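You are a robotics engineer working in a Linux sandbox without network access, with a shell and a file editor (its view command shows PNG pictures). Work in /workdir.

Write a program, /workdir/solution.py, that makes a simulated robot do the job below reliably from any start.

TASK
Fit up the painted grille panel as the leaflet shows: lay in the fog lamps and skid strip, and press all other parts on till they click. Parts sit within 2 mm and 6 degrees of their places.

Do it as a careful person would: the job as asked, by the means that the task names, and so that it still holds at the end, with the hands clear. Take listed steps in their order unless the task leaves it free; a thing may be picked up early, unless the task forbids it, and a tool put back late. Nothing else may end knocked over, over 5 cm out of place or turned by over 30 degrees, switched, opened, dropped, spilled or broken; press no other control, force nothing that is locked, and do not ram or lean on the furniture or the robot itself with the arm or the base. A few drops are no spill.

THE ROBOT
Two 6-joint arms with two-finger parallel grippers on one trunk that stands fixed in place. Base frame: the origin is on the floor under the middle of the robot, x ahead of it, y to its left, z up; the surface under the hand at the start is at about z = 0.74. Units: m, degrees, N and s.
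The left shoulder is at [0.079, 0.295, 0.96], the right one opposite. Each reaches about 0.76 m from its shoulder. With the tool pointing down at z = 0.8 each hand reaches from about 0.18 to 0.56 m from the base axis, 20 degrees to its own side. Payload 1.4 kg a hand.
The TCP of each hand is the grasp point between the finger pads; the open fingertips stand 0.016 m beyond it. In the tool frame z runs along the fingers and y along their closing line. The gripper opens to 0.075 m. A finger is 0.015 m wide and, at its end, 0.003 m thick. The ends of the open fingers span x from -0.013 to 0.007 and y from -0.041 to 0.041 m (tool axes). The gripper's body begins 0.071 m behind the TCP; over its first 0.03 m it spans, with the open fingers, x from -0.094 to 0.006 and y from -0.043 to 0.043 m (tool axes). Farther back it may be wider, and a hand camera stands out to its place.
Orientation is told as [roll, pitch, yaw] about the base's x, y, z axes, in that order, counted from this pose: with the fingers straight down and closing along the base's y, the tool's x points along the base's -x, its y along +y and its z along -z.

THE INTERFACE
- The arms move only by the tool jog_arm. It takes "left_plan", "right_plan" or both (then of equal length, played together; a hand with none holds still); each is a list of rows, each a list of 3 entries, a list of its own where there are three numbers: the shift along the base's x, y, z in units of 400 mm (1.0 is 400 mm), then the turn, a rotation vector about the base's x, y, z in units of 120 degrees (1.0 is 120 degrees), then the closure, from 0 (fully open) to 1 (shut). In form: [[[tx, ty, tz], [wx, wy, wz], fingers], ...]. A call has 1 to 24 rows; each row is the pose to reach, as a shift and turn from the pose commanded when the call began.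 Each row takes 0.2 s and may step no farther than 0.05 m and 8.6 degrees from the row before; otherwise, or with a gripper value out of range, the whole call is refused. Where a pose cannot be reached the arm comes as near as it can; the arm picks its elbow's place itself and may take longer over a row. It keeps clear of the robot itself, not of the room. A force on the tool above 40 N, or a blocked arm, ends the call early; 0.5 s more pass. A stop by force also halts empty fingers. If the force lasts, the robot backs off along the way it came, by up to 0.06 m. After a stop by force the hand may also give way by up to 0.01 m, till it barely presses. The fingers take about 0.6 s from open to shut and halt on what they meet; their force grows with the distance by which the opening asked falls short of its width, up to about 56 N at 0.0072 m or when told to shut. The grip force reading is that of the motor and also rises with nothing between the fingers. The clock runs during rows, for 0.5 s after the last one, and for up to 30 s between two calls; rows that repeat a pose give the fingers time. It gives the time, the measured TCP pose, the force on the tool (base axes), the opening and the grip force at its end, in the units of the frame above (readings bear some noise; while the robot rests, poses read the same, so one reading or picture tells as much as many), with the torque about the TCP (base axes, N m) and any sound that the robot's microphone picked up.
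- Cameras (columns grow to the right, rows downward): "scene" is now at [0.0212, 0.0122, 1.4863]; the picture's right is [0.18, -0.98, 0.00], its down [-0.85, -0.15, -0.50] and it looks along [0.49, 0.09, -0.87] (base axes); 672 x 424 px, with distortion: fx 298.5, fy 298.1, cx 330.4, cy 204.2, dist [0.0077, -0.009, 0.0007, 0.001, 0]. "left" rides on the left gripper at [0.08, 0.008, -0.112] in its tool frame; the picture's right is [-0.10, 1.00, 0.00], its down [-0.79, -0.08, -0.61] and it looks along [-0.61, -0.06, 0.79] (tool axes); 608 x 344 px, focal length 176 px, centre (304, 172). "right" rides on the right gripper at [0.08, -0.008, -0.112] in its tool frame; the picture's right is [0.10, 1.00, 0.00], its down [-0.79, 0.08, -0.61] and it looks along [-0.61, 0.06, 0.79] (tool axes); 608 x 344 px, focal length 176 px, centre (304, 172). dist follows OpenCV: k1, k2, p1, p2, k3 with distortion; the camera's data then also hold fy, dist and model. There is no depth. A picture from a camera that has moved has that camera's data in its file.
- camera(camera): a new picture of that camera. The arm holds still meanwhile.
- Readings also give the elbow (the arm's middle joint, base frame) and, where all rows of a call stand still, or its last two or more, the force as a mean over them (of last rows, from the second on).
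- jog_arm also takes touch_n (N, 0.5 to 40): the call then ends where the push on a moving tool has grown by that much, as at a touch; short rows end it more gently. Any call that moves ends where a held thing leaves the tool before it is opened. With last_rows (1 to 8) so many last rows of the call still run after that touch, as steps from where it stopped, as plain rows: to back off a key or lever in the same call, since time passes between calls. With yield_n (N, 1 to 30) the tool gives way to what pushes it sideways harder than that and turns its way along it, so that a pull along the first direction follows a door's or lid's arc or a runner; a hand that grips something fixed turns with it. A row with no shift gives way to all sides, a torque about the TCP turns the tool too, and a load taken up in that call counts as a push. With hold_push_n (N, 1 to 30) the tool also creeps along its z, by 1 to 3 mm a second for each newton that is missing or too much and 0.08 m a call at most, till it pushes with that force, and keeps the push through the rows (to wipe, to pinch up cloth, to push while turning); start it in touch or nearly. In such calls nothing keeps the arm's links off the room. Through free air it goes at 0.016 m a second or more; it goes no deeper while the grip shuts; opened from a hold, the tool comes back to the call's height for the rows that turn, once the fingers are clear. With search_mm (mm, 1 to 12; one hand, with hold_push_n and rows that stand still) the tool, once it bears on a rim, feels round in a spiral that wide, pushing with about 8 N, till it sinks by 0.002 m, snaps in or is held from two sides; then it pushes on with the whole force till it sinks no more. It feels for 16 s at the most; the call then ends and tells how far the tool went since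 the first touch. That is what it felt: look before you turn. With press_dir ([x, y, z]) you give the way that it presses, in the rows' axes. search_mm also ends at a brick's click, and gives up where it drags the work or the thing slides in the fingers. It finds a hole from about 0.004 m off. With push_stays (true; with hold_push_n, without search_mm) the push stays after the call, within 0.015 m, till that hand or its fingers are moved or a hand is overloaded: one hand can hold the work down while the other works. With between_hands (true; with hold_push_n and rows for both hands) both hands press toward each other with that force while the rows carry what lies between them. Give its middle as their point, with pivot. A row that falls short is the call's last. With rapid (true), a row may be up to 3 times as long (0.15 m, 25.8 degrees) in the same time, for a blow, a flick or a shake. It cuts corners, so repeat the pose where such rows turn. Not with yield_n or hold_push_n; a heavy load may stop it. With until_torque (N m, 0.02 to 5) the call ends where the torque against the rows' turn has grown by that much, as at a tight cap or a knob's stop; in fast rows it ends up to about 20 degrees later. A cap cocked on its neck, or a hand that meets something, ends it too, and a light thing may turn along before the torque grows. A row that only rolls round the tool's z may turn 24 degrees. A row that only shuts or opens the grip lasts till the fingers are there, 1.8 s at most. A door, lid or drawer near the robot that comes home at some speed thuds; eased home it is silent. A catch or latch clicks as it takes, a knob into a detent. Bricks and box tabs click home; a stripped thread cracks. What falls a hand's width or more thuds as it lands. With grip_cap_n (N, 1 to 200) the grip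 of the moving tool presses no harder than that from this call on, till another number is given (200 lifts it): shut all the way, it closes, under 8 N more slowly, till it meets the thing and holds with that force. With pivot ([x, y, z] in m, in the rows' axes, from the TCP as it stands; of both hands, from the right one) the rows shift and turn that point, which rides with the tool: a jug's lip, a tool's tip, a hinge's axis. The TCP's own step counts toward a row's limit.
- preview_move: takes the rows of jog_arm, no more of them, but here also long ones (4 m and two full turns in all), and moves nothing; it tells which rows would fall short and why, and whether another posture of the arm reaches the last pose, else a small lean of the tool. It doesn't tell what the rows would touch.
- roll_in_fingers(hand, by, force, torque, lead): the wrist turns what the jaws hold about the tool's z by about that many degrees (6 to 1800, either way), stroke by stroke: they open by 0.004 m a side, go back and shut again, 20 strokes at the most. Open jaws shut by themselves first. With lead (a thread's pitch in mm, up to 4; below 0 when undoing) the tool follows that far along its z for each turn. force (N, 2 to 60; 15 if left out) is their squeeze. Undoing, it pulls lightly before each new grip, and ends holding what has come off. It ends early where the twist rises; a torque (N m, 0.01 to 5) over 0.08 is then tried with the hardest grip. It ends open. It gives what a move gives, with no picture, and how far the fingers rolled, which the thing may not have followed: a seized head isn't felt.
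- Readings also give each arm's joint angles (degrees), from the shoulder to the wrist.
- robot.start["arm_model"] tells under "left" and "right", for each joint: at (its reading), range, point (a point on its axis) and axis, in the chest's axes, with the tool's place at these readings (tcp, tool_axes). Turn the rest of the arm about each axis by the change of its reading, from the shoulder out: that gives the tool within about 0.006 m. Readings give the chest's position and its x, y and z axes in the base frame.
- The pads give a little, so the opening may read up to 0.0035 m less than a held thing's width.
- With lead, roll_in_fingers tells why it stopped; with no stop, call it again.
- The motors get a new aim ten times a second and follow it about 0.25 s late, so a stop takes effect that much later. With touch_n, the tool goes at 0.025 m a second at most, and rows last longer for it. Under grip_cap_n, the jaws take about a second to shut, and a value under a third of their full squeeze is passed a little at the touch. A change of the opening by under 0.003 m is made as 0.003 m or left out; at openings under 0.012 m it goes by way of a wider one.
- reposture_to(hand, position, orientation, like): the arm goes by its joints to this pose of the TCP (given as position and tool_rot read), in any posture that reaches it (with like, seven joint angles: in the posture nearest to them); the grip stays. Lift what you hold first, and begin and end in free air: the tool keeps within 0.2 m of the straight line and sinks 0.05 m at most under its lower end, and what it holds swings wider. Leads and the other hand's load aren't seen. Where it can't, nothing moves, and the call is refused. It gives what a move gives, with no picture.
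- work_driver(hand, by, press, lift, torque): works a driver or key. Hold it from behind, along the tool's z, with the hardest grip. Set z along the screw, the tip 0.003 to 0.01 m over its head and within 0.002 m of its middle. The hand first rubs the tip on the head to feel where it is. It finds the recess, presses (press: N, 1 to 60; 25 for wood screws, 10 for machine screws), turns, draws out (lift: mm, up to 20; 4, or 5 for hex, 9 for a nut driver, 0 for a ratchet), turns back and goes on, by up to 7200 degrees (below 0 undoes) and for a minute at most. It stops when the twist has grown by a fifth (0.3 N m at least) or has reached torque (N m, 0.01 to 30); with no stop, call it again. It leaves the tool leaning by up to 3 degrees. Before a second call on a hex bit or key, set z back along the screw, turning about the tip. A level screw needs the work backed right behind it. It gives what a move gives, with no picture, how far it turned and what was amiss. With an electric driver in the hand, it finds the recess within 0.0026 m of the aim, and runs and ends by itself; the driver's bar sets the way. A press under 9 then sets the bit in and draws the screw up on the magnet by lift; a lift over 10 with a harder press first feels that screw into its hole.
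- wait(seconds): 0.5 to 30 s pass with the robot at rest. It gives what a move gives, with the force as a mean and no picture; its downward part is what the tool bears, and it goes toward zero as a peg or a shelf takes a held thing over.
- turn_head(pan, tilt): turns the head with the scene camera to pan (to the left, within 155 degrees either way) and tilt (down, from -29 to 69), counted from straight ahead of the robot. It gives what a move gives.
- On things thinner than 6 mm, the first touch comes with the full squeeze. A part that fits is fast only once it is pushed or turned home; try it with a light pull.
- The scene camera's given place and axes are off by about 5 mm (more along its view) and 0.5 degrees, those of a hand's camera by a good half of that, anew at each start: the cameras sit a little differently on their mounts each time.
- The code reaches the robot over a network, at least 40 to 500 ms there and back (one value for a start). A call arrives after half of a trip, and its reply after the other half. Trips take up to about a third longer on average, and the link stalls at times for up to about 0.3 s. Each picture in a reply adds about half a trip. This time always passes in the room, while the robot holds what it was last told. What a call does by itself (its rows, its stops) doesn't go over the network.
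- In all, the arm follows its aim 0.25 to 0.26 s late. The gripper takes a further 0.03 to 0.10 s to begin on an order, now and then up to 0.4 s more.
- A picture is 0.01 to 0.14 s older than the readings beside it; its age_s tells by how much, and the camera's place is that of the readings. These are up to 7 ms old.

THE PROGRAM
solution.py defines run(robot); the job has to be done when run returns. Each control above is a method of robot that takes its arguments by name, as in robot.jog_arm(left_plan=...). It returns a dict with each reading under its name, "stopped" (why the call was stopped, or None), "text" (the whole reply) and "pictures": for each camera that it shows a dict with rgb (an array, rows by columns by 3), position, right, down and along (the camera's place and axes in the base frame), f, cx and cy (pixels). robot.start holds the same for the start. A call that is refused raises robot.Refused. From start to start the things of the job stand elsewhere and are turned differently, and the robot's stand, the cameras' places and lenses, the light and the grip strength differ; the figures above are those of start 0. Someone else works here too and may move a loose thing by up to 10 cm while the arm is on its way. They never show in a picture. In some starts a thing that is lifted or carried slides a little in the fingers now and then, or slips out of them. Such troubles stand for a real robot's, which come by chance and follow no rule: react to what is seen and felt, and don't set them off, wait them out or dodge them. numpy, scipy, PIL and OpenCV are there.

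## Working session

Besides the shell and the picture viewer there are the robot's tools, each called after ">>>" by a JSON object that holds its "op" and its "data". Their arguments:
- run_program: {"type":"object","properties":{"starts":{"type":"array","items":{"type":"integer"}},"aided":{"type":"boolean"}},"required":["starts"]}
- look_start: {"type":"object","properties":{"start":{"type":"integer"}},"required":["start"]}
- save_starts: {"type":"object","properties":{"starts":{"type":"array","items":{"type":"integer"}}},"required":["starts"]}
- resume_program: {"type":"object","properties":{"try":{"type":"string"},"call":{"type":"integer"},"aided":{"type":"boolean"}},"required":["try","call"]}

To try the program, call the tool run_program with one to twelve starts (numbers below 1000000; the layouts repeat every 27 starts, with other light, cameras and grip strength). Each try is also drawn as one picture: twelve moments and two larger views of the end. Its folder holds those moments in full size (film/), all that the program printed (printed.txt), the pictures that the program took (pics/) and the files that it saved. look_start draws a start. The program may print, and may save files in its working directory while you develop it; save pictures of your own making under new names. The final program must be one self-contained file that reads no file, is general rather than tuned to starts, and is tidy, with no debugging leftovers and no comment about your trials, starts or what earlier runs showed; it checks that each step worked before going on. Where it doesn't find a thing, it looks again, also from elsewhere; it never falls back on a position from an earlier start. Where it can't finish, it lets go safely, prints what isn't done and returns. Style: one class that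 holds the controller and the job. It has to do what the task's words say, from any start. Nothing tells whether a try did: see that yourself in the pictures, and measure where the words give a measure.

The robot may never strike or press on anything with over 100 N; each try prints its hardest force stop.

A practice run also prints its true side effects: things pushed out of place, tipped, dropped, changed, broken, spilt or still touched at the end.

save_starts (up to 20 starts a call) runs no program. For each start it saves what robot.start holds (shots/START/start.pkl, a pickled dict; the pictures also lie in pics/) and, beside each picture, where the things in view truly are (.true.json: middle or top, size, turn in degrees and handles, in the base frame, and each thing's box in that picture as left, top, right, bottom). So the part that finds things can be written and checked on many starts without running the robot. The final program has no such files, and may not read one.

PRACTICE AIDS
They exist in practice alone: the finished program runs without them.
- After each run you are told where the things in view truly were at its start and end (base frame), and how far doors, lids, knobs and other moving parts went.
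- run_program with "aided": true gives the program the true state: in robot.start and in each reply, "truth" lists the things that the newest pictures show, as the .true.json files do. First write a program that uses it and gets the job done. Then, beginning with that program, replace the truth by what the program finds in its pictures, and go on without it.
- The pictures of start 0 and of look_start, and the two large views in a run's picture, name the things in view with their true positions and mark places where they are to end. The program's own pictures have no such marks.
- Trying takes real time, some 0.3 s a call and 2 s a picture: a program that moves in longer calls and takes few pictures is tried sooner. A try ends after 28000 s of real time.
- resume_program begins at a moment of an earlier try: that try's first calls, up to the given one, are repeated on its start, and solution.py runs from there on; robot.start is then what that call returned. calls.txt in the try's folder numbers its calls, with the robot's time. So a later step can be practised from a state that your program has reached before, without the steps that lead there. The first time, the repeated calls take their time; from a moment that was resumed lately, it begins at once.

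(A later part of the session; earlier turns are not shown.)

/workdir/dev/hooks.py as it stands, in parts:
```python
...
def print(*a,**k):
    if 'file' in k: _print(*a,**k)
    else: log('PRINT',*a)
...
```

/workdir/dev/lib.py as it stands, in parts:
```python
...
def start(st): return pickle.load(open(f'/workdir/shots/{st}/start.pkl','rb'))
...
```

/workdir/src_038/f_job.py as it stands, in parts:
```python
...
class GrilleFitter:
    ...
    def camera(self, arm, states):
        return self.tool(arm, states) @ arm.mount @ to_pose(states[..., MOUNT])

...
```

View /workdir/v/a.png

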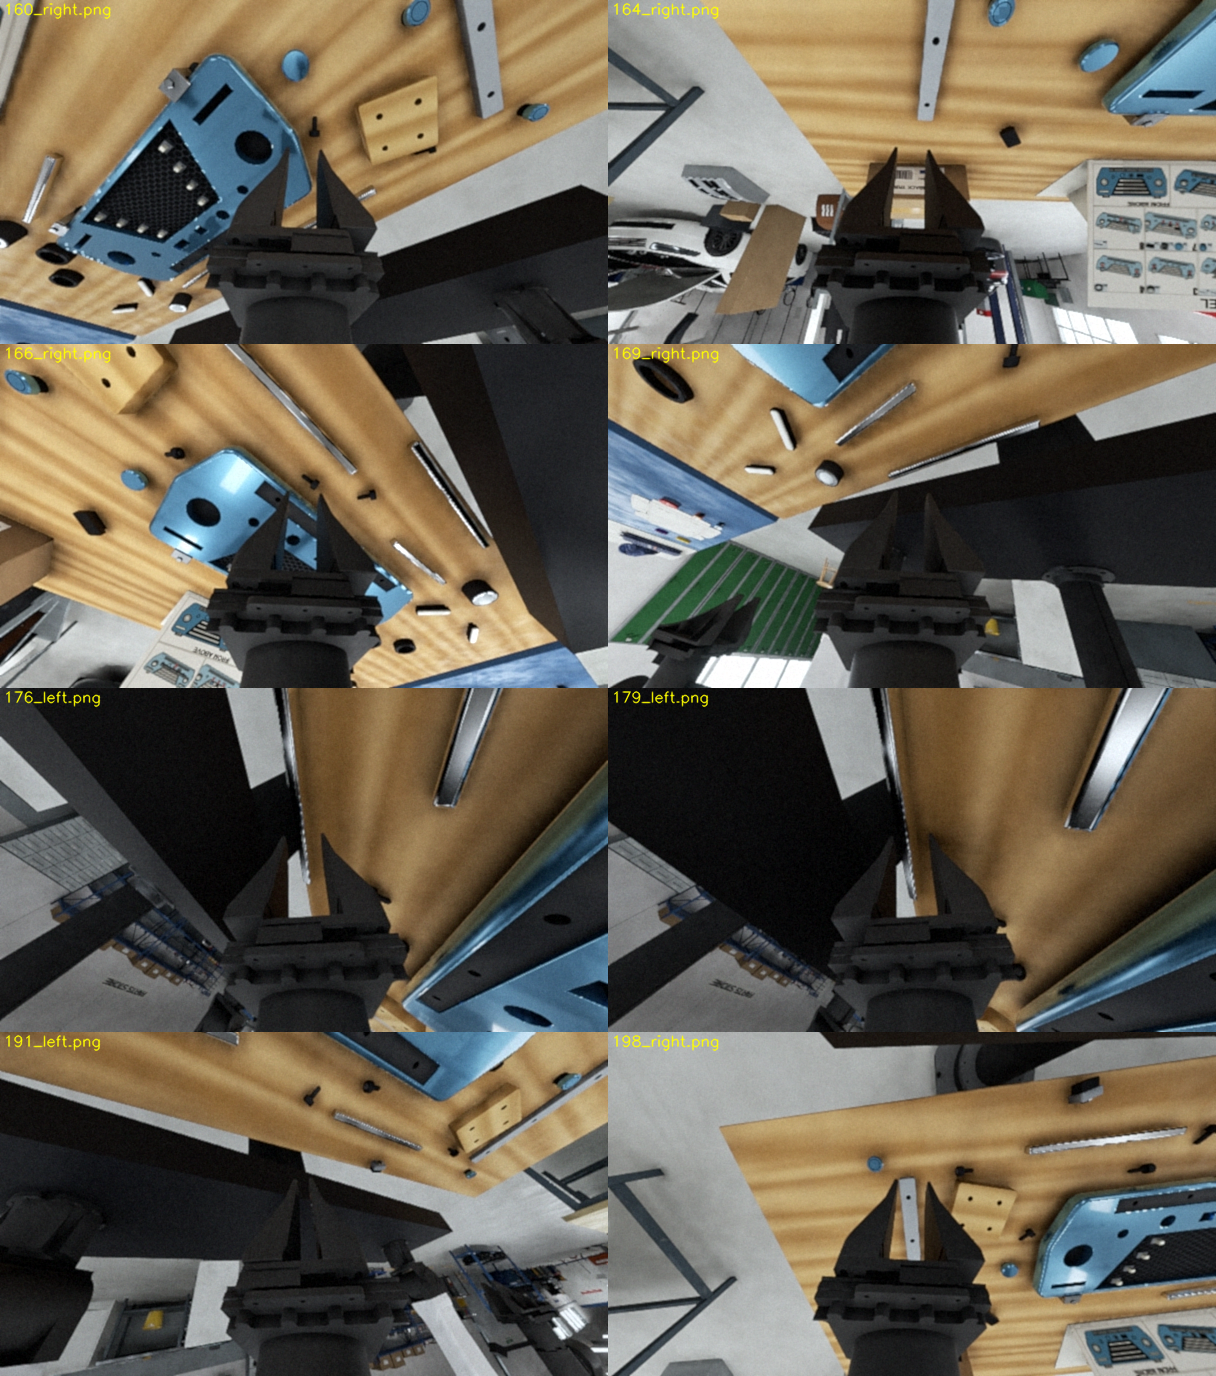

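```bash
cd /workdir && cat dev/ends.py | head -30; python3 dev/ends.py 038; cat > solution.py <<'E'
def run(robot):
    print(robot.start["text"][:700])
    robot.camera(camera="left")
E
```

```text
import sys,glob,cv2,numpy as np
tiles=[]
for d in sorted(glob.glob('/workdir/runs/%s_start*'%sys.argv[1])):
    im=cv2.imread(sorted(glob.glob(d+'/film/11_*.png'))[-1]); f=im.astype(float)
    blue=((f[...,0]-f[...,2])>35)&(f[...,1]>f[...,2]+22)
    blue[:,:150]=0; blue[:,-150:]=0; blue[:110]=0
    m=cv2.morphologyEx(np.uint8(blue),cv2.MORPH_CLOSE,np.ones((25,25)))
    n,l,s,c=cv2.connectedComponentsWithStats(m); k=1+s[1:,4].argmax(); x,y=c[k].astype(int)
    t=cv2.resize(cv2.getRectSubPix(im,(250,130),(float(x),float(y))),None,fx=2,fy=2,interpolation=cv2.INTER_CUBIC)
    cv2.putText(t,d.split('start')[-1],(4,18),0,.6,(0,0,255),2); tiles.append(t)
while len(tiles)%3: tiles.append(tiles[0]*0)
cv2.imwrite('/workdir/v/ends.png',np.vstack([np.hstack(tiles[i:i+3]) for i in range(0,len(tiles),3)]))
```

View /workdir/v/ends.png

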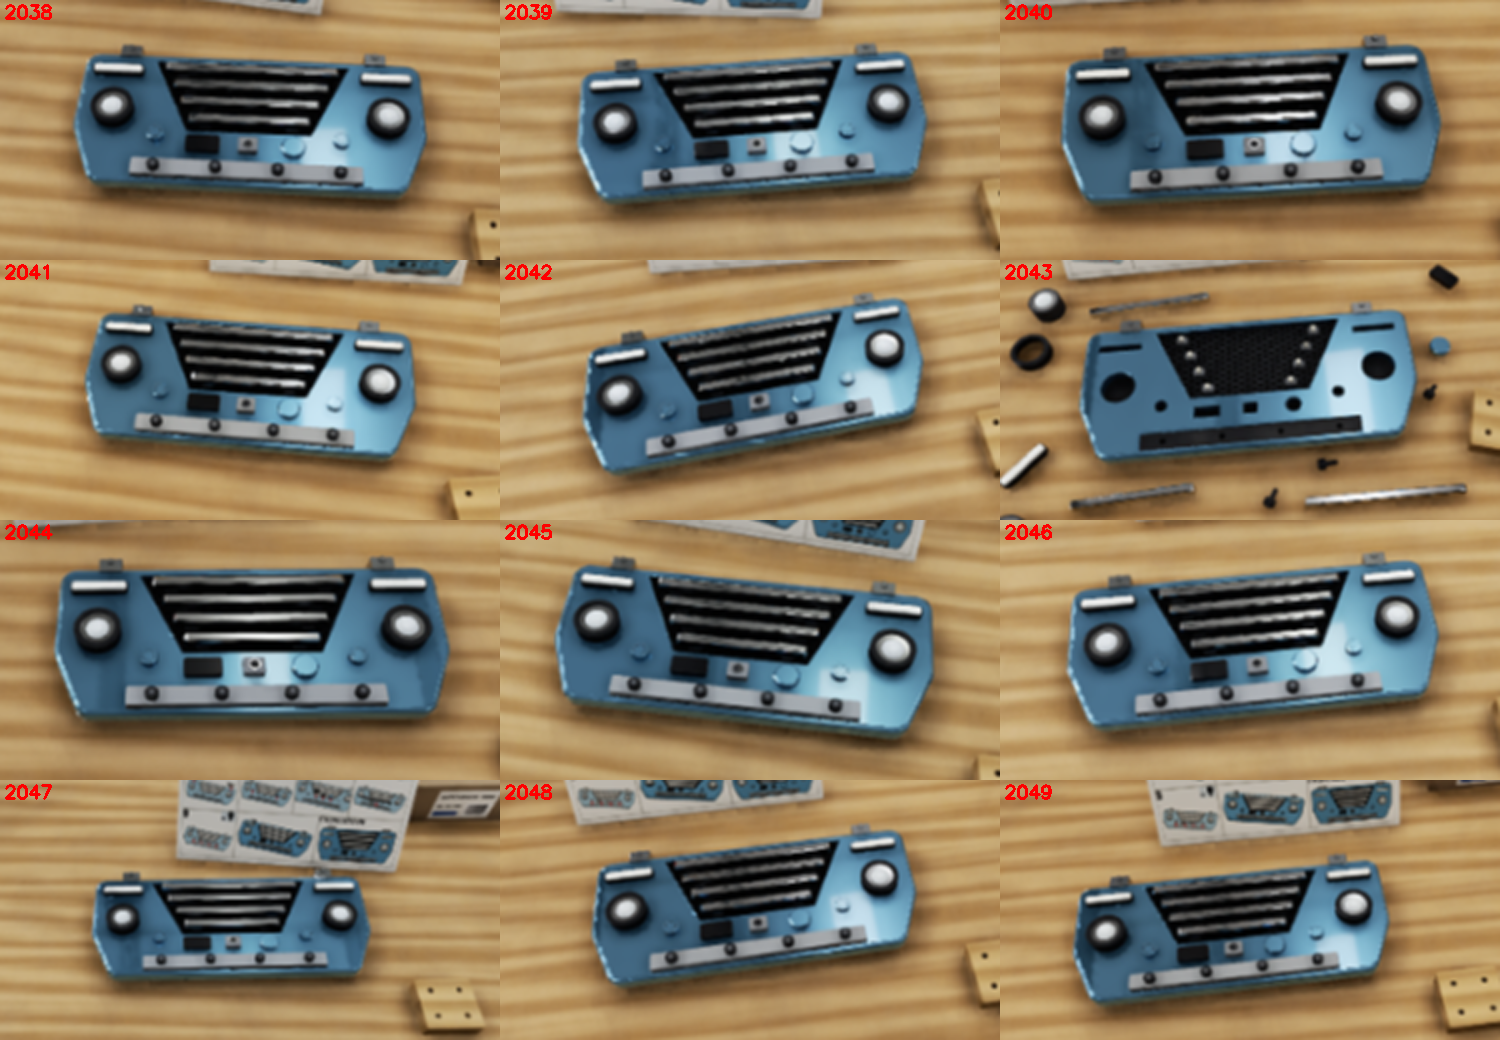

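>>> {"op": "resume_program", "data": {"try": "038_start2043", "call": 151}}

```text
start 2043: the program ran to its end; ended at 483 s after 1 calls; force stops 0; side effects: none; picture: runs/039_start2043/film.png
truly, at the start (base frame, m): fog lamp middle [0.205, 0.388, 0.758], turned 7.0 degrees; fog lamp middle [0.566, 0.428, 0.758], turned -76.0 degrees; skid strip middle [0.452, -0.365, 0.746], turned 2.0 degrees; longest chrome slat middle [0.205, 0.218, 0.747], turned -85.0 degrees; long chrome slat middle [0.259, -0.089, 0.747], turned -85.0 degrees; short chrome slat middle [0.181, 0.012, 0.747], turned 101.0 degrees; shortest chrome slat middle [0.261, 0.262, 0.747], turned 121.0 degrees; lamp ring middle [0.483, 0.435, 0.749], turned 18.0 degrees; lamp ring middle [0.428, 0.523, 0.749], turned 13.0 degrees; running lamp middle [0.3, 0.398, 0.749], turned -38.0 degrees; running lamp middle [0.265, 0.558, 0.749], turned -112.0 degrees; parking sensor middle [0.461, -0.31, 0.75], turned 106.0 degrees; parking sensor middle [0.278, -0.414, 0.75], turned 2.0 degrees; radar cover middle [0.623, -0.205, 0.748], turned -134.0 degrees; front camera middle [0.2, -0.141, 0.751], turned 110.0 degrees; towing eye cover middle [0.489, -0.184, 0.748], turned 80.0 degrees
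truly, at the end (base frame, m): skid strip middle [0.452, -0.365, 0.746], turned 2.0 degrees; longest chrome slat middle [0.166, 0.156, 0.747], turned -86.0 degrees; long chrome slat middle [0.259, -0.089, 0.747], turned -85.0 degrees; short chrome slat middle [0.572, 0.269, 0.747], turned -80.0 degrees; shortest chrome slat middle [0.258, 0.244, 0.747], turned 98.0 degrees; running lamp middle [0.265, 0.558, 0.749], turned -112.0 degrees; parking sensor middle [0.461, -0.31, 0.75], turned 106.0 degrees; parking sensor middle [0.278, -0.414, 0.75], turned 2.0 degrees; radar cover middle [0.623, -0.205, 0.748], turned -134.0 degrees; front camera middle [0.2, -0.141, 0.751], turned 110.0 degrees; towing eye cover middle [0.489, -0.184, 0.748], turned 80.0 degrees; push rivet middle [0.304, -0.014, 0.746], turned -76.0 degrees; push rivet middle [0.258, 0.06, 0.746], turned -20.0 degrees; push rivet middle [0.295, -0.283, 0.746], turned 164.0 degrees; push rivet middle [0.416, -0.165, 0.746], turned -34.0 degrees; rivet holder middle [0.361, -0.259, 0.752], turned -101.0 degrees
clock: 482.5
left_position: [0.1823, 0.1228, 0.7608]
left_tool_rot: [-30.5, 0.3, -83.6]
left_wrist_force: [4.4, 1.7, 12.0]
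left_mean force: [4.53, 1.69, 11.99]
left_torque: [0.04, -0.15, -0.01]
left_gripper_width: 0.029
left_grasp_force: 0.0
left_joint angles: [45.2, 35.6, 0.0, 121.3, 43.5, 66.8, -42.5]
left_elbow: [0.1821, 0.1771, 1.175]
right_position: [0.1182, -0.5601, 0.9997]
right_tool_rot: [0.0, -0.2, -69.7]
right_wrist_force: [1.4, -1.0, -0.2]
right_mean force: [0.39, -0.96, 0.48]
right_torque: [-0.03, 0.0, 0.01]
right_gripper_width: 0.025
right_grasp_force: 0.1
right_joint angles: [-76.3, 8.3, 0.0, 91.2, 80.3, 90.0, -6.6]
right_elbow: [0.0741, -0.3562, 1.2209]
left joints allow a tur
```

>>> {"op": "resume_program", "data": {"try": "038_start2043", "call": 152}}

```text
start 2043: the program ran to its end; ended at 485 s after 1 calls; force stops 0; side effects: none; picture: runs/040_start2043/film.png
truly, at the start (base frame, m): fog lamp middle [0.205, 0.388, 0.758], turned 7.0 degrees; fog lamp middle [0.566, 0.428, 0.758], turned -76.0 degrees; skid strip middle [0.452, -0.365, 0.746], turned 2.0 degrees; longest chrome slat middle [0.205, 0.218, 0.747], turned -85.0 degrees; long chrome slat middle [0.259, -0.089, 0.747], turned -85.0 degrees; short chrome slat middle [0.181, 0.012, 0.747], turned 101.0 degrees; shortest chrome slat middle [0.261, 0.262, 0.747], turned 121.0 degrees; lamp ring middle [0.483, 0.435, 0.749], turned 18.0 degrees; lamp ring middle [0.428, 0.523, 0.749], turned 13.0 degrees; running lamp middle [0.3, 0.398, 0.749], turned -38.0 degrees; running lamp middle [0.265, 0.558, 0.749], turned -112.0 degrees; parking sensor middle [0.461, -0.31, 0.75], turned 106.0 degrees; parking sensor middle [0.278, -0.414, 0.75], turned 2.0 degrees; radar cover middle [0.623, -0.205, 0.748], turned -134.0 degrees; front camera middle [0.2, -0.141, 0.751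], turned 110.0 degrees; towing eye cover middle [0.489, -0.184, 0.748], turned 80.0 degrees
truly, at the end (base frame, m): skid strip middle [0.452, -0.365, 0.746], turned 2.0 degrees; longest chrome slat middle [0.153, 0.156, 0.747], turned -86.0 degrees; long chrome slat middle [0.259, -0.089, 0.747], turned -85.0 degrees; short chrome slat middle [0.572, 0.269, 0.747], turned -80.0 degrees; shortest chrome slat middle [0.258, 0.244, 0.747], turned 98.0 degrees; lamp ring middle [0.483, 0.435, 0.749], turned 18.0 degrees; running lamp middle [0.265, 0.558, 0.749], turned -112.0 degrees; parking sensor middle [0.461, -0.31, 0.75], turned 106.0 degrees; parking sensor middle [0.278, -0.414, 0.75], turned 2.0 degrees; radar cover middle [0.623, -0.205, 0.748], turned -134.0 degrees; front camera middle [0.2, -0.141, 0.751], turned 110.0 degrees; towing eye cover middle [0.489, -0.184, 0.748], turned 80.0 degrees; push rivet middle [0.304, -0.014, 0.746], turned -76.0 degrees; push rivet middle [0.258, 0.06, 0.746], turned -20.0 degrees; push rivet middle [0.295, -0.283, 0.746], turned 164.0 degrees; push rivet middle [0.416, -0.165, 0.746], turned -34.0 degrees
clock: 484.4
left_position: [0.1755, 0.1202, 0.7526]
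left_tool_rot: [-31.8, -0.4, -83.5]
left_wrist_force: [1.2, 0.6, 4.1]
left_mean force: [1.39, 0.35, 4.69]
left_torque: [-0.01, 0.01, 0.01]
left_gripper_width: 0.0
left_grasp_force: 41.4
left_joint angles: [45.7, 37.1, 0.0, 121.9, 41.5, 65.1, -42.5]
left_elbow: [0.1851, 0.1721, 1.171]
right_position: [0.1182, -0.5601, 0.9997]
right_tool_rot: [0.0, -0.2, -69.7]
right_wrist_force: [1.4, -1.0, -0.2]
right_mean force: [0.41, -1.02, 0.49]
right_torque: [-0.03, 0.0, 0.01]
right_gripper_width: 0.025
right_grasp_force: 0.1
right_joint angles: [-76.3, 8.3, 0.0, 91.2, 80.3, 90.0, -6.6]
right_elbow: [0.0741, -0.3562, 1.2209]
left joints allow a turn a
```

```bash
cd /workdir && python3 -c "
import cv2,glob,numpy as np
ims=[cv2.resize(cv2.imread(sorted(glob.glob('runs/%s_start2043/pics/*left.png'%r))[-1])[0:260,180:440],None,fx=2.5,fy=2.5,interpolation=cv2.INTER_CUBIC) for r in ('039','040')]
cv2.imwrite('v/a.png',np.uint8(255*(np.hstack(ims)/255.)**0.6))"; cat src/d_plan.py | sed -n 1,330p
```

```text
# Planning. The room is a map of heights; a plan is one carry, with one hand and one grip.

MAP_CELL, MAP_CORNER, MAP_SIZE = 1.5 * MM, np.array([0.0, -0.9]), (700, 1200)
MAP_POINTS = np.dstack([*(np.indices(MAP_SIZE).T * MAP_CELL + MAP_CORNER).T, np.full(MAP_SIZE, TABLE_Z)])
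PLATFORM = make_shape([], [(prism(oblong(344, 896), 800, 875), BLACK)])
PLATFORM_LOW, PLATFORM_HIGH = np.array([-1, -0.44, 0.8]), np.array([0.166, 0.44, 0.875])
FINGER_LENGTH = FINGER_SECTIONS[0][0] * MM
PAD = np.array([0.5, 0, 13]) * MM
PADS_DOWN = FINGERS_DOWN @ shift(*-PAD)
WIDEST, LONGEST_REACH = 0.075, 0.76
HEADROOM = 4 * MM  # that the gripper's body keeps over everything but the bare table
STOPOVER_COST = 25


def finger_points(gap):
    """Points on the outside of both fingers, in the tool's frame."""
    sections = np.array(FINGER_SECTIONS)[::-1]
    levels = [16.9, 12, 5, -3, -11, -20, -32, -46, -66]
    back, front, inner, outer = (np.interp(levels, sections[:, 0], column) for column in sections.T[1:])
    around = [(front, inner), (front, outer), ((front + back) / 2, 0.8 * outer), (back, inner + 2.5)]
    half = min(gap, WIDEST) / 2 / MM
    return np.vstack([np.column_stack([x, side * (y + half), levels]) for side in (1, -1) for x, y in around]) * MM


def fingertips(gap):
    return finger_points(gap)[::9]


def hand_points():
    """Points on the gripper's body, the wrist and the hand camera, in the tool's frame."""
    profile = [(6, -101), (6, -71), (-25, -71), (-55, -71), (-84, -44), (-100, -56), (-110, -72), (-104, -101)]
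    body = [(x, y, z) for x, z in profile for y in np.linspace(-43, 43, 5)]
    wrist = prism(circle(70, -44)[::3], -135, -175)
    camera = prism([(x, y) for x in (-13, 0, 13) for y in (-16, 0, 16)], -22, 0)
    return np.vstack([body, wrist, apply(shift(80, 0, -112) @ turn("y", -38 * DEG), camera)]) * MM


HAND_POINTS = hand_points()
SIGHT_LINE = np.linspace([0.08, 0, -0.112], PAD, 13)[:-1]


def whole_hand(gap):
    return np.vstack([finger_points(gap), HAND_POINTS])


def backed_off(tool, height):
    """A tool pose raised in the plane of its fingers, so that slanting ones pass what lies beside them."""
    up = [0, 0, 1] - tool[2, 1] * tool[:3, 1]
    return shift(*up * height / up[2]) @ tool


def platform_gap(points):
    return np.maximum(points - PLATFORM_HIGH, PLATFORM_LOW - points).max(-1).min(-1)


def map_cells(points):
    cells = np.clip((points[..., :2] - MAP_CORNER) / MAP_CELL + 0.5, 0, np.subtract(MAP_SIZE, 1)).astype(np.int32)
    return cells[..., 0], cells[..., 1]


def grown(mask, radius):
    return cv2.distanceTransform(np.uint8(~mask), cv2.DIST_L2, 3) * MAP_CELL <= radius


def make_room(bodies, ground, table, failures):
    """The heights of some bodies (fine), the same with the table and a margin (coarse), and the poses that failed."""
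    heights = ground.copy()
    solids = [apply(pose, solid) for shape, pose in bodies for solid in shape.solids]
    for solid in sorted(solids, key=lambda corners: corners[:, 2].max()):
        cv2.fillConvexPoly(heights, cv2.convexHull(np.column_stack(map_cells(solid)[::-1])), solid[:, 2].max())
    coarse = np.maximum(cv2.dilate(heights, np.ones((17, 17), np.uint8)), TABLE_Z - HEADROOM)
    return SimpleNamespace(fine=heights, coarse=coarse, table=table, failures=failures, random=np.random.default_rng(len(failures)))


def clearance(heights, points):
    return (points[..., 2] - heights[map_cells(points)]).min(-1)


def lowest(pose, points):
    return apply(pose, points)[..., 2].min(-1)


def heading(vectors):
    return np.arctan2(vectors[..., 1], vectors[..., 0])


def reach_to(points):
    return np.min([norm(points[..., :2] - shoulder[:2, 3]) for shoulder in SHOULDER.values()], 0)


def lying(kind, x, y, yaw, tilt):
    """Pose of a part on the table, with its middle over x and y."""
    rest = turn("x", tilt) @ shift(z=-kind.height / 2)
    return shift(x, y, TABLE_Z - lowest(rest, kind.shape.corners)) @ turn("z", yaw) @ rest


def pose_costs(arm, room, tools, widths):
    """How awkward it is to bring the tool down into each of these poses; infinite where it cannot be done."""
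    costs, widths = np.full(len(tools), np.inf), np.broadcast_to(widths, len(tools))
    chosen = np.flatnonzero(tools[:, 2, 2] < -0.45)
    for rise in (0.04, -0.012, 0):
        joints = joints_for(arm, shift(z=rise) @ tools[chosen])
        slack = np.minimum(joints - JOINT_LOW, JOINT_HIGH - joints) / DEG
        chosen, joints, slack = (values[slack.min(1) > 3] for values in (chosen, joints, slack))
    tools, read = tools[chosen], SHOULDER[arm.name] @ forward(joints)
    lean = np.arccos(np.minimum(-tools[:, 2, 2], 1)) / DEG
    cost = (lean / 15) ** 2 + np.maximum(lean - 38, 0) + 120 * np.abs(tools[:, 2, 1])
    cost += (np.maximum(60 - joints[:, 2] / DEG, 0) / 7) ** 2 + 0.5 * np.maximum(10 - slack.min(1), 0)
    headroom = clearance(room.coarse, apply(tools, HAND_POINTS)) / MM
    cost += np.where(headroom < HEADROOM / MM, np.inf, np.maximum(15 - headroom, 0))
    cost += 12 * (clearance(room.fine, apply(tools, SIGHT_LINE)) < 3 * MM)
    for width in np.unique(widths[chosen]):
        same = widths[chosen] == width
        points = np.vstack([whole_hand(width + 8 * MM), SIGHT_LINE])
        gap = np.minimum(platform_gap(apply(tools[same], points)) + 3 * MM, platform_gap(apply(read[same], points))) / MM
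        cost[same] += np.where(gap < 2, np.inf, 1.5 * np.maximum(30 - gap, 0))
        for spare, penalty in ((-2, 90), (2, 150), (7, 30), (13, 10), (22, 3)):
            points = apply(tools[same], finger_points(width + spare * MM))
            cost[same] += penalty * (clearance(room.fine, points) < 0.5 * MM)
        cost[same] += np.where(lowest(tools[same], fingertips(width)) < TABLE_Z + 0.5 * MM, np.inf, 0)
    for name, failed in room.failures:
        alike = np.exp(-(norm((tools - failed)[:, :3, 0]) / 0.4) ** 2) * (norm((tools - failed)[:, :2, 3]) < 0.025)
        cost += 30 * (name == arm.name) * alike
    costs[chosen] = cost
    return costs


def best_pose(arms, costs, tools):
    """The hand and the pose of least cost, from a row of costs for each arm."""
    hand, index = np.unravel_index(np.argmin(costs), np.shape(costs))
    if np.isinf(costs[hand][index]):
        raise RuntimeError("neither hand can get there")
    return arms[hand], tools[index]


def plan_view(arms, room, spots, weights):
    """The hand and its pose whose camera shows the most of some spots on the table, from near and steeply above."""
    count, uniform = 1500, room.random.uniform
    tools = turn("z", uniform(-3, 3, count)) @ turn("y", uniform(-0.6, 0.3, count)) @ turn("x", uniform(-0.8, 0.8, count) ** 3)
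    tools = tools @ FINGERS_DOWN
    rays = unit(np.column_stack([uniform(-0.7, 0.7, count), uniform(-0.8, -0.3, count), np.ones(count)]))
    ahead = (tools @ arms[0].mount @ shift(*rays.T * uniform(0.15, 0.3, count)))[:, :3, 3]
    tools = shift(*(room.random.choice(spots, count, p=weights / weights.sum()) - ahead).T) @ tools
    tools = tools[clearance(np.maximum(room.coarse, PANEL_Z), apply(tools, finger_points(WIDEST))) > 0.02]
    costs = np.array([pose_costs(arm, room, tools, arm.gap) + 30 * arm.parked for arm in arms])
    for hand, index in np.argwhere(np.isfinite(costs)):
        camera = tools[index] @ arms[hand].mount
        across, down, depth = apply(inverse(camera), spots).T
        lines = camera[:3, 3] - spots
        between = spots[:, None] + lines[:, None] * np.linspace(0.15, 0.9, 12)[:, None] ** 2
        shown = (np.abs(across) < 1.4 * depth) & (down > -0.9 * depth) & (down < -0.2 * depth)
        shown &= (clearance(room.fine, between) > 0) & (platform_gap(between) > 0.01)
        worth = np.clip(3 * unit(lines)[:, 2] - 1.7, 0, 1) * np.sqrt(0.17 / np.maximum(depth, 0.17))
        costs[hand, index] -= 300 * np.average(shown * worth, weights=weights)
    return best_pose(arms, costs, tools)


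def plan_press(arms, room, part, opening):
    """The hand and its pose whose fingertips bear best on a part in its seat."""
    kind = part.kind
    hands = (turn("z", np.arange(0, 360, 15) * DEG)[:, None] @ turn("y", np.arange(-48, 13, 3) * DEG)).reshape(-1, 4, 4)
    hands = hands @ FINGERS_DOWN
    hands = hands @ shift(np.clip(hands[:, 2, 0] / 0.1, -1, 1) * 5 * MM, 0, -FINGER_LENGTH)
    tools = (part.pose @ shift(kind.spots, 0, kind.height)[:, None] @ hands).reshape(-1, 4, 4)
    costs = []
    for arm in arms:
        softness = np.square(yielding(joints_for(arm, tools))[:, 2]) @ STIFFNESS / MM
        costs.append(pose_costs(arm, room, shift(z=5 * MM) @ tools, opening) + 3 * arm.parked
                     + 8 * np.maximum(softness - 5, 0) + np.repeat(np.abs(kind.spots) / 0.018, len(hands)) ** 3)
    return best_pose(arms, costs, tools)


def flat_grips(kind, tilt):
    """Tool poses in the part's frame, with the width between the jaws and a cost for each."""
    grips = []
    for across, width, cost in ((shift(), kind.width, 0), (turn("z", 90 * DEG), kind.length, 25 * (kind.length > 0.06)),
                                (turn("x", 90 * DEG), kind.height, 15), (turn("x", -90 * DEG), kind.height, 15)):
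        for from_end in (0.025, 0.055, 0.085) if kind in SLATS else (kind.length / 2,):
            along = min(from_end - kind.length / 2, 0)
            for pitch in np.arange(-180, 180, 4) * DEG if 0 < width < WIDEST else ():
                hand = across @ turn("y", pitch) @ PADS_DOWN
                level = kind.sunk + 2.5 * MM - lowest(hand, fingertips(0))
                if across[2, 2] < 0.5:
                    level = kind.height / 2
                elif tilt or abs(pitch) > 45 * DEG:
                    level = kind.sunk + min(5 * MM if tilt < np.pi else MM, 0.35 * (kind.height - kind.sunk))
                if tilt or hand[2, 2] < -0.45 and across[2, 2] > 0.5:
                    grips.append((shift(along, 0, level) @ hand, width, cost + (along / 0.03) ** 2))
    return [np.array(column) for column in zip(*grips)]


def leaning_hands(room, part, count):
    """Tool poses about the pads that mostly lean away from a shoulder, toward a part."""
    uniform = room.random.uniform
    bearings = room.random.choice([heading((part.pose - shoulder)[:, 3]) for shoulder in SHOULDER.values()], count)
    leans = uniform(max(4.7 * (reach_to(middle(part)) - part.kind.length / 2 - 0.58), -0.5), 1.05, count)
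    rolls = uniform(-2.1, 2.1, count)
    return turn("z", bearings + uniform(-1.2, 1.2, count) ** 3) @ turn("y", -leans) @ turn("z", rolls) @ PADS_DOWN


def skew_grips(arms, room, part):
    """Grips that take a part by its edges. They only serve to fetch it from where no flat grip reaches."""
    kind, uniform, count = part.kind, room.random.uniform, 50000
    hands = leaning_hands(room, part, count)
    facing, slant = heading(hands[..., 1]) - 90 * DEG, np.arcsin(np.abs(hands[:, 2, 1]))
    twist = ((facing - heading(part.pose[:, 0]) + 45 * DEG) % (90 * DEG) - 45 * DEG) * bool(kind.length or part.tilt)
    sides = turn("z", facing - twist)
    if kind.length > 0.1:
        hands, twist = turn("z", -twist) @ hands, 0
    x, y, z = apply(inverse(sides) @ part.pose, kind.shape.corners[ConvexHull(kind.shape.corners).vertices]).T
    walls = [y < y.min(0) + 1.6 * MM, y > y.max(0) - 1.6 * MM]
    foot, top = np.where(walls, z, 1).min(1).max(0), np.where(walls, z, 0).max(1).min(0)
    breadth = np.ptp(y, axis=0)
    widths = (breadth / np.cos(slant) + np.ptp(x, axis=0) * np.abs(twist) / 2).round(3)
    # The upper fingertip has to get below the top edge while the lower one stays above the table.
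    tips = lowest(hands, fingertips(0))
    highest = top - breadth / 2 * np.tan(slant) - tips - 4 * MM
    level = np.maximum(np.minimum(highest - 3 * MM, (foot + top) / 2), TABLE_Z + 0.5 * MM - tips + (widths / 2 + 3 * MM) * np.sin(slant))
    level += np.maximum(highest - level, 0) * uniform(0, 1, count)
    leeway = np.maximum(np.ptp(x, axis=0) / 2 - 0.01, 0) * bool(kind.length)
    along = uniform(-1, 1, count) * (leeway + 0.01)
    tools = sides @ shift(np.average(x, 0, walls[0]) + along, y.min(0) + breadth / 2, level) @ inverse(sides) @ hands
    extra = 40 + (twist * max(kind.length, 0.03) / (2.5 * MM)) ** 2 + (along / 0.03) ** 2
    extra += (np.maximum(np.abs(along) - leeway, 0) / (1.3 * MM)) ** 2
    extra += np.where(widths > WIDEST - 8 * MM, np.inf, 2 * np.maximum((level - highest) / MM + 3.5, 0) ** 2)
    chosen = np.flatnonzero(extra < 400)
    costs = extra[chosen] + np.min([pose_costs(arm, room, tools[chosen], widths[chosen]) for arm in arms], 0)
    return [column[chosen[np.argsort(costs)[:10]]] for column in (inverse(part.pose) @ tools, widths, extra)]


def grip_costs(arms, room, grips, widths, poses, slant):
    """For each row of like poses of a part, each arm and each grip: the least cost, and the pose that has it.

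    slant: how far the closing line of each grip may be from level, as a sine.
    """
    tools = poses[:, :, None] @ grips
    usable = np.abs(tools[..., 2, 1]) < slant
    costs = np.full((len(arms), *usable.shape), np.inf)
    costs[:, usable] = [pose_costs(arm, room, tools[usable], np.broadcast_to(widths, usable.shape)[usable]) for arm in arms]
    costs = costs.swapaxes(0, 1)
    return costs.min(2), poses[np.arange(len(poses))[:, None, None], costs.argmin(2)]


def trouble_to_grip(arms, room, part, poses):
    """How awkward the best flat grip on a part is, for each of some poses of it."""
    costs = grip_costs(arms, room, *flat_grips(part.kind, part.tilt)[:2], poses[:, None] @ part.kind.turns, 0.05)[0]
    return np.minimum(costs.min((1, 2)), 200) + 1000 * np.maximum(reach_to(poses[:, :3, 3]) - 0.62, 0)


def plan_shove(arms, room, part):
    """A hand and the poses of its shut fingers that slide a small part to where it is easier to grip, if there are any.

    A ring is hooked from inside.
    """
    kind, uniform, count = part.kind, room.random.uniform, 40000
    aims, corners = turn("z", np.arange(120) * 3 * DEG)[:, :3, 0], apply(part.pose, kind.shape.corners)
    ways = aims * np.resize([0.018, 0.04, 0.07], (120, 1))
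    swept = apply(part.pose, kind.shape.points) + np.multiply.outer(np.linspace(0.2, 1, 5), ways)[:, :, None]
    trouble = trouble_to_grip(arms, room, part, shift(*np.vstack([ways, np.zeros(3)]).T) @ part.pose)
    gains = trouble[-1] - trouble[:-1] - 3000 * ((room.fine > 0) | ~room.table)[map_cells(swept)].mean((0, 2))
    if gains.max() <= 10:
        return None
    picks = room.random.choice(np.flatnonzero(gains > 10), count)
    backs = np.full(len(aims), -0.023) if kind is LAMP_RING else ((middle(part) - corners) @ aims.T).max(0)
    gaps, levels = uniform(0.011, 0.022, count), uniform(TABLE_Z + 6 * MM, corners[:, 2].max() - 3 * MM, count)
    places = middle(part) - aims[picks] * (backs[picks] + gaps)[:, None]
    starts = shift(*places.T[:2], levels) @ leaning_hands(room, part, count)
    touches = shift(*aims[picks].T * (gaps - 5 * MM)) @ starts
    routes = np.stack([starts, touches, shift(*ways[picks].T) @ touches], 1)
    # The fingers push best with their flat front, and low down.
    extra = 8 * norm(starts[:, :3, 0] - aims[picks]) + (2 * (levels - TABLE_Z) + gaps) / MM - gains[picks]
    costs = extra + np.array([sum(pose_costs(arm, room, routes[:, k], 0.0) for k in (0, 2)) / 5 for arm in arms])
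    around = make_room(bodies_of([part]), room.fine, room.table, []).fine
    for index in np.argsort(costs.min(0))[:np.isfinite(costs.min(0)).sum()]:
        fingers = apply(routes[index], finger_points(3 * MM))
        if min(clearance(around, fingers[0]), *clearance(room.fine, fingers)) > 0:
            return arms[costs[:, index].argmin()], routes[index]
    return None


def free_places(room, kind, tilt):
    """Some poses in which a part can be put down in between."""
    random = room.random
    poses = lying(kind, random.uniform(0.23, 0.62, 4000), random.normal(0, 0.28, 4000), random.uniform(0, 7, 4000), tilt)
    free = room.table & ~grown(room.fine > 0, 0.025)
    return poses[free[map_cells(apply(poses, kind.shape.points[::5]))].all(1)][:80]


def plan_carry(arms, room, part, seat, stopover=None):
    """The first carry of the easiest way to bring a part to a seat.

    stopover: whether the part is put down on the way; if this is left out, it is where that helps.
    A part that has been knocked over is first put down so that it comes to rest the right way up.
    """
    kind, fallen = part.kind, bool(part.fallen and part.tilt)
    leans = shift(z=-lowest(kind.leans, kind.shape.corners)) @ kind.leans
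    lift = shift(z=(5 if part.tilt else 3) * MM)
    grips, widths, extra = flat_grips(kind, part.tilt)
    seating, seated = grip_costs(arms, room, grips, widths, lift @ seat @ (kind.turns[:, None] @ leans).reshape(1, -1, 4, 4), 1)
    seating += 250 * np.maximum(0.3 - (seated @ grips)[..., 2, :3] @ unit(SIGHT_LINE[0] - PAD), 0)  # the panel seen edge-on
    costs, poses = grip_costs(arms, room, grips, widths, part.pose @ kind.turns[None], 0.05)
    totals, ends = costs + extra + seating, inverse(lift) @ seated
    if fallen or stopover or stopover is None and totals.min() > min(STOPOVER_COST + (seating + extra).min() + costs.min(), 80):
        flat = len(grips)
        if (costs + extra).min() > 50:
            grips, widths, extra = map(np.concatenate, zip((grips, widths, extra), skew_grips(arms, room, part)))
        tilts = [part.tilt, *np.maximum(kind.tilts[:fallen], part.tilt - 80 * DEG)]
        places = np.vstack([[part.pose], *(free_places(room, kind, tilt) for tilt in tilts)])
        costs, poses = grip_costs(arms, room, grips, widths, places[:, None] @ kind.turns, 0.05 + (np.arange(len(grips)) >= flat))
        detour = STOPOVER_COST + 15 * (norm((places - seat)[:, :2, 3]) + norm((places - part.pose)[:, :2, 3]))
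        detour += 100 * fallen * np.isclose(places[:, 2, 2], part.pose[2, 2])
        # What it costs to end a carry at the seat (row 0) or at a place, with all that is still to do from there.
        onward, ends = np.full(costs.shape, np.inf), poses.copy()
        onward[:1, :, :flat], ends[:1, :, :flat] = seating, inverse(lift) @ seated
        for _ in range(2):
            onward[1:] = (costs + (detour + (costs + extra + onward.min(0)).min((1, 2)))[:, None, None])[1:]
        totals = costs[0] + extra + onward
        totals[0] += 500 if fallen or stopover else 0
    goal, hand, grip = np.unravel_index(totals.argmin(), totals.shape)
    return SimpleNamespace(cost=totals.min(), reach=costs[0].min(), arm=arms[hand], part=part, grip=grips[grip],
                           width=widths[grip], approach=inverse(part.pose) @ poses[0, hand, grip] @ grips[grip],
                           end=ends[goal, hand, grip], seat=None if goal else seat)
```

View /workdir/v/a.png

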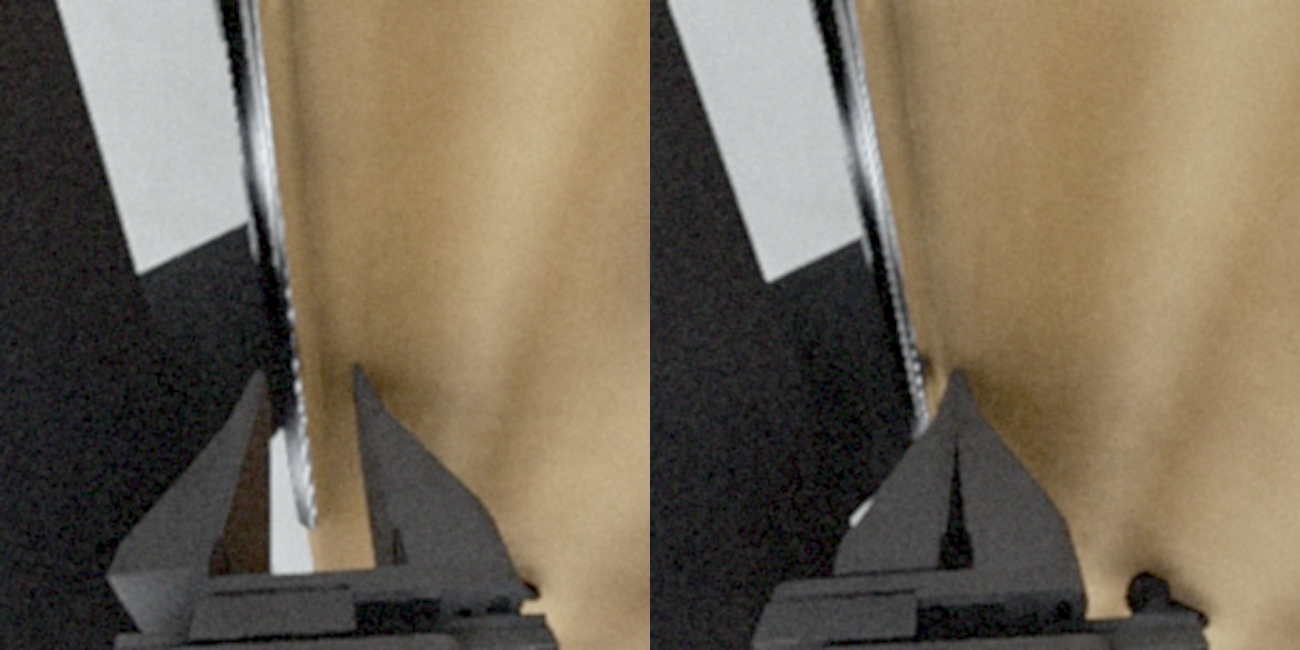

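```bash
cd /workdir && cat dev/hooks.py | head -120; cat dev/far2.py; grep -n "pick\|PICK" runs/036_start1124/printed.txt | head -8 | cut -c1-220
```

```text
# ---- dev hooks ----
import pickle as _pk, time as _time, re as _re, traceback as _tb
np.set_printoptions(precision=1,suppress=True,linewidth=220)
_LOG=open('log.txt','w'); _REC=[]; _S=SimpleNamespace(n=0,clock=0,pic=None,fits=[],truth={},calls=0,t0=_time.time())
U=np.array([MM,MM,MM,DEG,DEG,DEG]); KINDS={k.name:k for k in LEAFLET}
def log(*a): print('%4d %6.1f'%(_S.calls,_S.clock),*a,file=_LOG,flush=True)
def rpy(T): return Rotation.from_matrix((T@FINGERS_DOWN)[:3,:3]).as_euler('xyz',degrees=True).round().astype(int)
def _things(r):
    t=r.get('truth') or []
    return t['things'] if isinstance(t,dict) else t
class Tap:
    def __init__(s,r):
        s.r=r; s.start=r.start; _S.truth=_things(r.start)
        if len(r.start['pictures'])<3: s.start=dict(r.wait(seconds=1),pictures={c:r.camera(camera=c)['pictures'][c] for c in ('left','right')})
    def __getattr__(s,name):
        f=getattr(s.r,name)
        if name=='Refused': return f
        def g(**kw):
            if _time.time()-_S.t0>CAP: raise TimeoutError('cap')
            r=f(**kw); _S.calls+=1; _S.clock=r.get('clock',_S.clock); _S.last=r
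            if name=='camera':
                _S.n+=1; _S.truth=_things(r); d=r['pictures'][kw['camera']]
                cv2.imwrite('i%03d.jpg'%_S.n,np.asarray(d['rgb'])[...,::-1],[cv2.IMWRITE_JPEG_QUALITY,97,cv2.IMWRITE_JPEG_SAMPLING_FACTOR,cv2.IMWRITE_JPEG_SAMPLING_FACTOR_444])
                _REC.append(dict(what='pic',n=_S.n,cam=kw['camera'],data={k:v for k,v in d.items() if k!='rgb'},truth=_S.truth,call=_S.calls))
            else:
                extra=[l for l in r['text'].split('\n') if l.strip() and 'joints allow' not in l and not _re.match(r'(left_|right_|chest|head|clock|truth|stops so far)',l)]
                opts={k:v for k,v in kw.items() if 'plan' not in k and k!='press_dir'}; h='left' if 'left_plan' in kw else 'right'
                if extra or r.get('stopped'): log('   ',name,opts,'F',r.get(h+'_wrist_force'),'w',r.get(h+'_gripper_width'),r.get('stopped') or '',' | '.join(extra)[:400])
            return r
        return g
_trace=trace
def _name(shape):
    return next((k.name for k in LEAFLET+[BLOCK] if k.shape is shape),'panel' if shape is PANEL else 'palm' if shape is PALM else 'f1' if shape is FINGERS[1] else 'f-1' if shape is FINGERS[-1] else '?')
def trace(picture,belief,place,bodies,others):
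    f=_trace(picture,belief,place,bodies,others)
    _REC.append(dict(what='fit',n=_S.n,name=_name(bodies[0][0]),T0=place(belief.mean),T=place(f.mean),bodies=[(_name(s),p) for s,p in bodies],others=[(_name(s),p) for s,p in others],share=f.share,length=f.length,surprise=f.surprise))
    log('      #%d fit %s share %.2f len %d surprise %.1f'%(_S.n,_REC[-1]['name'],f.share,f.length,f.surprise))
    return f
def dump(): _pk.dump(_REC,open('rec.pkl','wb'))
def truth_parts(T):
    return [SimpleNamespace(kind=KINDS[t['name']],tilt=KINDS[t['name']].tilts[0],fitted=False,pose=lying(KINDS[t['name']],*t['centre'][:2],t['yaw']*DEG,KINDS[t['name']].tilts[0])) for t in T if t['name'] in KINDS]
def true_part(j,kind,c):
    L=[t for t in _S.truth if t['name']==kind.name]
    return min(L,key=lambda t:norm(t['centre']-c)) if L else None
def true_of(j,part,pose):
    c=apply(pose,part.kind.shape.centre); t=true_part(j,part.kind,c)
    if t is None or norm(t['centre']-c)>.15: return ''
    return 'true-ref %s yaw %d tilt %d'%((t['centre']-c)*1e3,t['yaw'],t['tilt'])
SHORT={k.name:n for k,n in zip(LEAFLET,['s4','s3','s2','s1','fog','ring','run','sens','tow','cam','radar','strip','rivet'])}
def brief(parts): return ' '.join('%s%s(%.2f,%.2f)%s%.1f'%(SHORT[p.kind.name],'/%d'%round(p.tilt/DEG) if p.tilt!=p.kind.tilts[0] else '',*middle(p)[:2],'w' if p.whole else 'p',p.worth) for p in parts)
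def ang(T): return 'L%.0f/%.0f'%(np.arccos(min(-T[2,2],1))/DEG,np.arcsin(T[2,1])/DEG)
def wrap(j,name,before=None,after=None):
    f=getattr(j,name)
    def g(*a,**k):
        if before: before(*a,**k)
        r=f(*a,**k)
        if after: after(r,*a,**k)
        return r
    setattr(j,name,g)
_print=print
def print(*a,**k):
    if 'file' in k: _print(*a,**k)
    else: log('PRINT',*a)
def instrument(j):
    S=_S; S.plan=None
    def state(): return dict(panel=j.panel,parts=[(p.kind.name,p.pose,f,p.tilt) for f,L in ((True,j.fitted),(False,j.loose)) for p in L])
    def sv(r):
        cnt={SHORT[k.name]:len(of_kind(j.loose+j.fitted,k))-len(k.seats) for k in LEAFLET}
        log('SURVEY #%d'%S.n,{k:v for k,v in cnt.items() if v},'extra',len(j.sightings)-len(j.loose),'block',len(j.blocks)); log('  parts',brief(j.loose))
        log('  truth',' '.join('%s(%.3f,%.3f,%.3f)t%d'%(SHORT.get(t['name']),*t['centre'],t['tilt']) for t in S.truth))
    wrap(j,'survey',after=sv)
    def nt(v,pic,hiding=()):
        log('  notice #%d'%S.n,brief([p for p in j.loose if p.eye is v.eye]),'| extra',brief([m[0] for m in others_than(j.sightings,j.loose) if m[0].eye is v.eye]))
        _REC.append(dict(what='notice',n=S.n,pose=pic.pose,hiding=[(_name(s),p) for s,p in hiding],**state()))
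    wrap(j,'notice',after=nt)
    def pl(p,*a,**k):
        S.plan=p; log('PLAN',SHORT[p.part.kind.name],p.arm.name,'cost %.0f'%p.cost,'at',p.part.pose[:2,3]*1e3,rpy(p.part.pose@p.approach),'->',rpy(p.end@p.grip),'w%.0f'%(p.width/MM),'seat' if p.seat is not None else 'STOP %s'%(p.end[:2,3]*1e3),'#%d'%S.n,true_of(j,p.part,p.part.pose))
    wrap(j,'single_out',after=pl)
    wrap(j,'sight',after=lambda r,arm,p:arm.held or log('  sight #%d'%S.n,to_vector(shift(*-PAD)@inverse(j.tool(arm))@p.pose@S.plan.approach@shift(*PAD))/U,true_of(j,p,p.pose)))
    wrap(j,'pick',after=lambda r,p:log(' picked #%d gap %.1f'%(S.n,p.arm.gap/MM),'grip',to_vector(shift(*-PAD)@j.in_hand(p.arm)@p.grip@shift(*PAD))/U,true_of(j,p.part,p.arm.taken_from)))
    wrap(j,'check_grip',after=lambda r,arm,*a:log('  #%d at'%S.n,to_vector(inverse(S.plan.end)@j.part_pose(arm))/U,'Fz %.0f'%arm.force[2],true_of(j,arm.held,S.plan.end)))
    _steer=j.steer
    def stw(arm,w,sp):
        q0=arm.joints.copy(); c0=backward(inverse(SHOULDER[arm.name])@arm.command); r=_steer(arm,w,sp)
        _REC.append(dict(what='steer',arm=arm.name,call=S.calls,n=S.n,q0=q0,c0=c0,w=np.float32(w),c=backward(inverse(SHOULDER[arm.name])@arm.command),q=arm.joints.copy(),F=arm.force,held=bool(arm.held),by=[f.name for f in _tb.extract_stack()[-5:-1]])); return r
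    j.steer=stw
    _jog=j.jog; S.F=[]
    def jg(arm,*a): _jog(arm,*a); S.F.append(round(float(norm(arm.force))))
    j.jog=jg
    wrap(j,'press',before=lambda arm:S.F.clear(),after=lambda r,arm:log('  press',SHORT[j.fitted[-1].kind.name],arm.name,ang(j.tool(arm)),S.F,'NOCLICK' if j.click_due() else 'ok'))
    wrap(j,'insert',after=lambda r,p:(log(' inserted',SHORT[p.part.kind.name]),dump()))
    wrap(j,'touch_down',after=lambda r,arm,t:setattr(S,'tz',(lowest(j.tool(arm),fingertips(arm.gap))-TABLE_Z)/MM))
    wrap(j,'feel_table',after=lambda r,arm,t:log('  felt %.1f'%S.tz,r))
    wrap(j,'take_back',after=lambda r,p:log('TAKEBACK gap %.1f'%(p.arm.gap/MM)))
    wrap(j,'is_home',after=lambda r,p,l:p.part.kind is SKID_STRIP and log('STRIPHOME',r,to_vector(inverse(p.seat)@j.in_hand(p.arm))/U,true_of(j,p.part,p.seat)))
    wrap(j,'look_for',before=lambda k:log('LOOKROUND',k.name))
def run(robot):
    j=GrilleFitter(Tap(robot)); instrument(j)
    try: body(j)
    except TimeoutError: log('CAP')
    except Exception: log(_tb.format_exc()); _print(_tb.format_exc()[-500:])
    log('END fitted %d clicks %d fails %d real %.0f cpu %.0f'%(len(j.fitted),j.clicks,len(j.failures),_time.time()-_S.t0,_time.process_time())); dump()
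CAP=1500
def body(j):
    wrap(j,'shove',before=lambda p,a,r:log('SHOVE',a.name,(r[2]-r[1])[:2,3]/MM,rpy(r[0]),'h%.0f'%((apply(r[0],PAD)[2]-TABLE_Z)/MM)))
    j.persist(j.survey)
    for arm in j.arms: j.persist(j.calibrate,arm)
    if len(of_kind(j.loose,RIVET))<4: j.view_spots(np.array([[.77,-.255,.74]]),np.ones(1),j.arms)
    for part in j.persist(j.far_parts):
        try: j.persist(j.fetch,part)
        except RuntimeError: j.persist(j.free_hands)
    j.survey()
```

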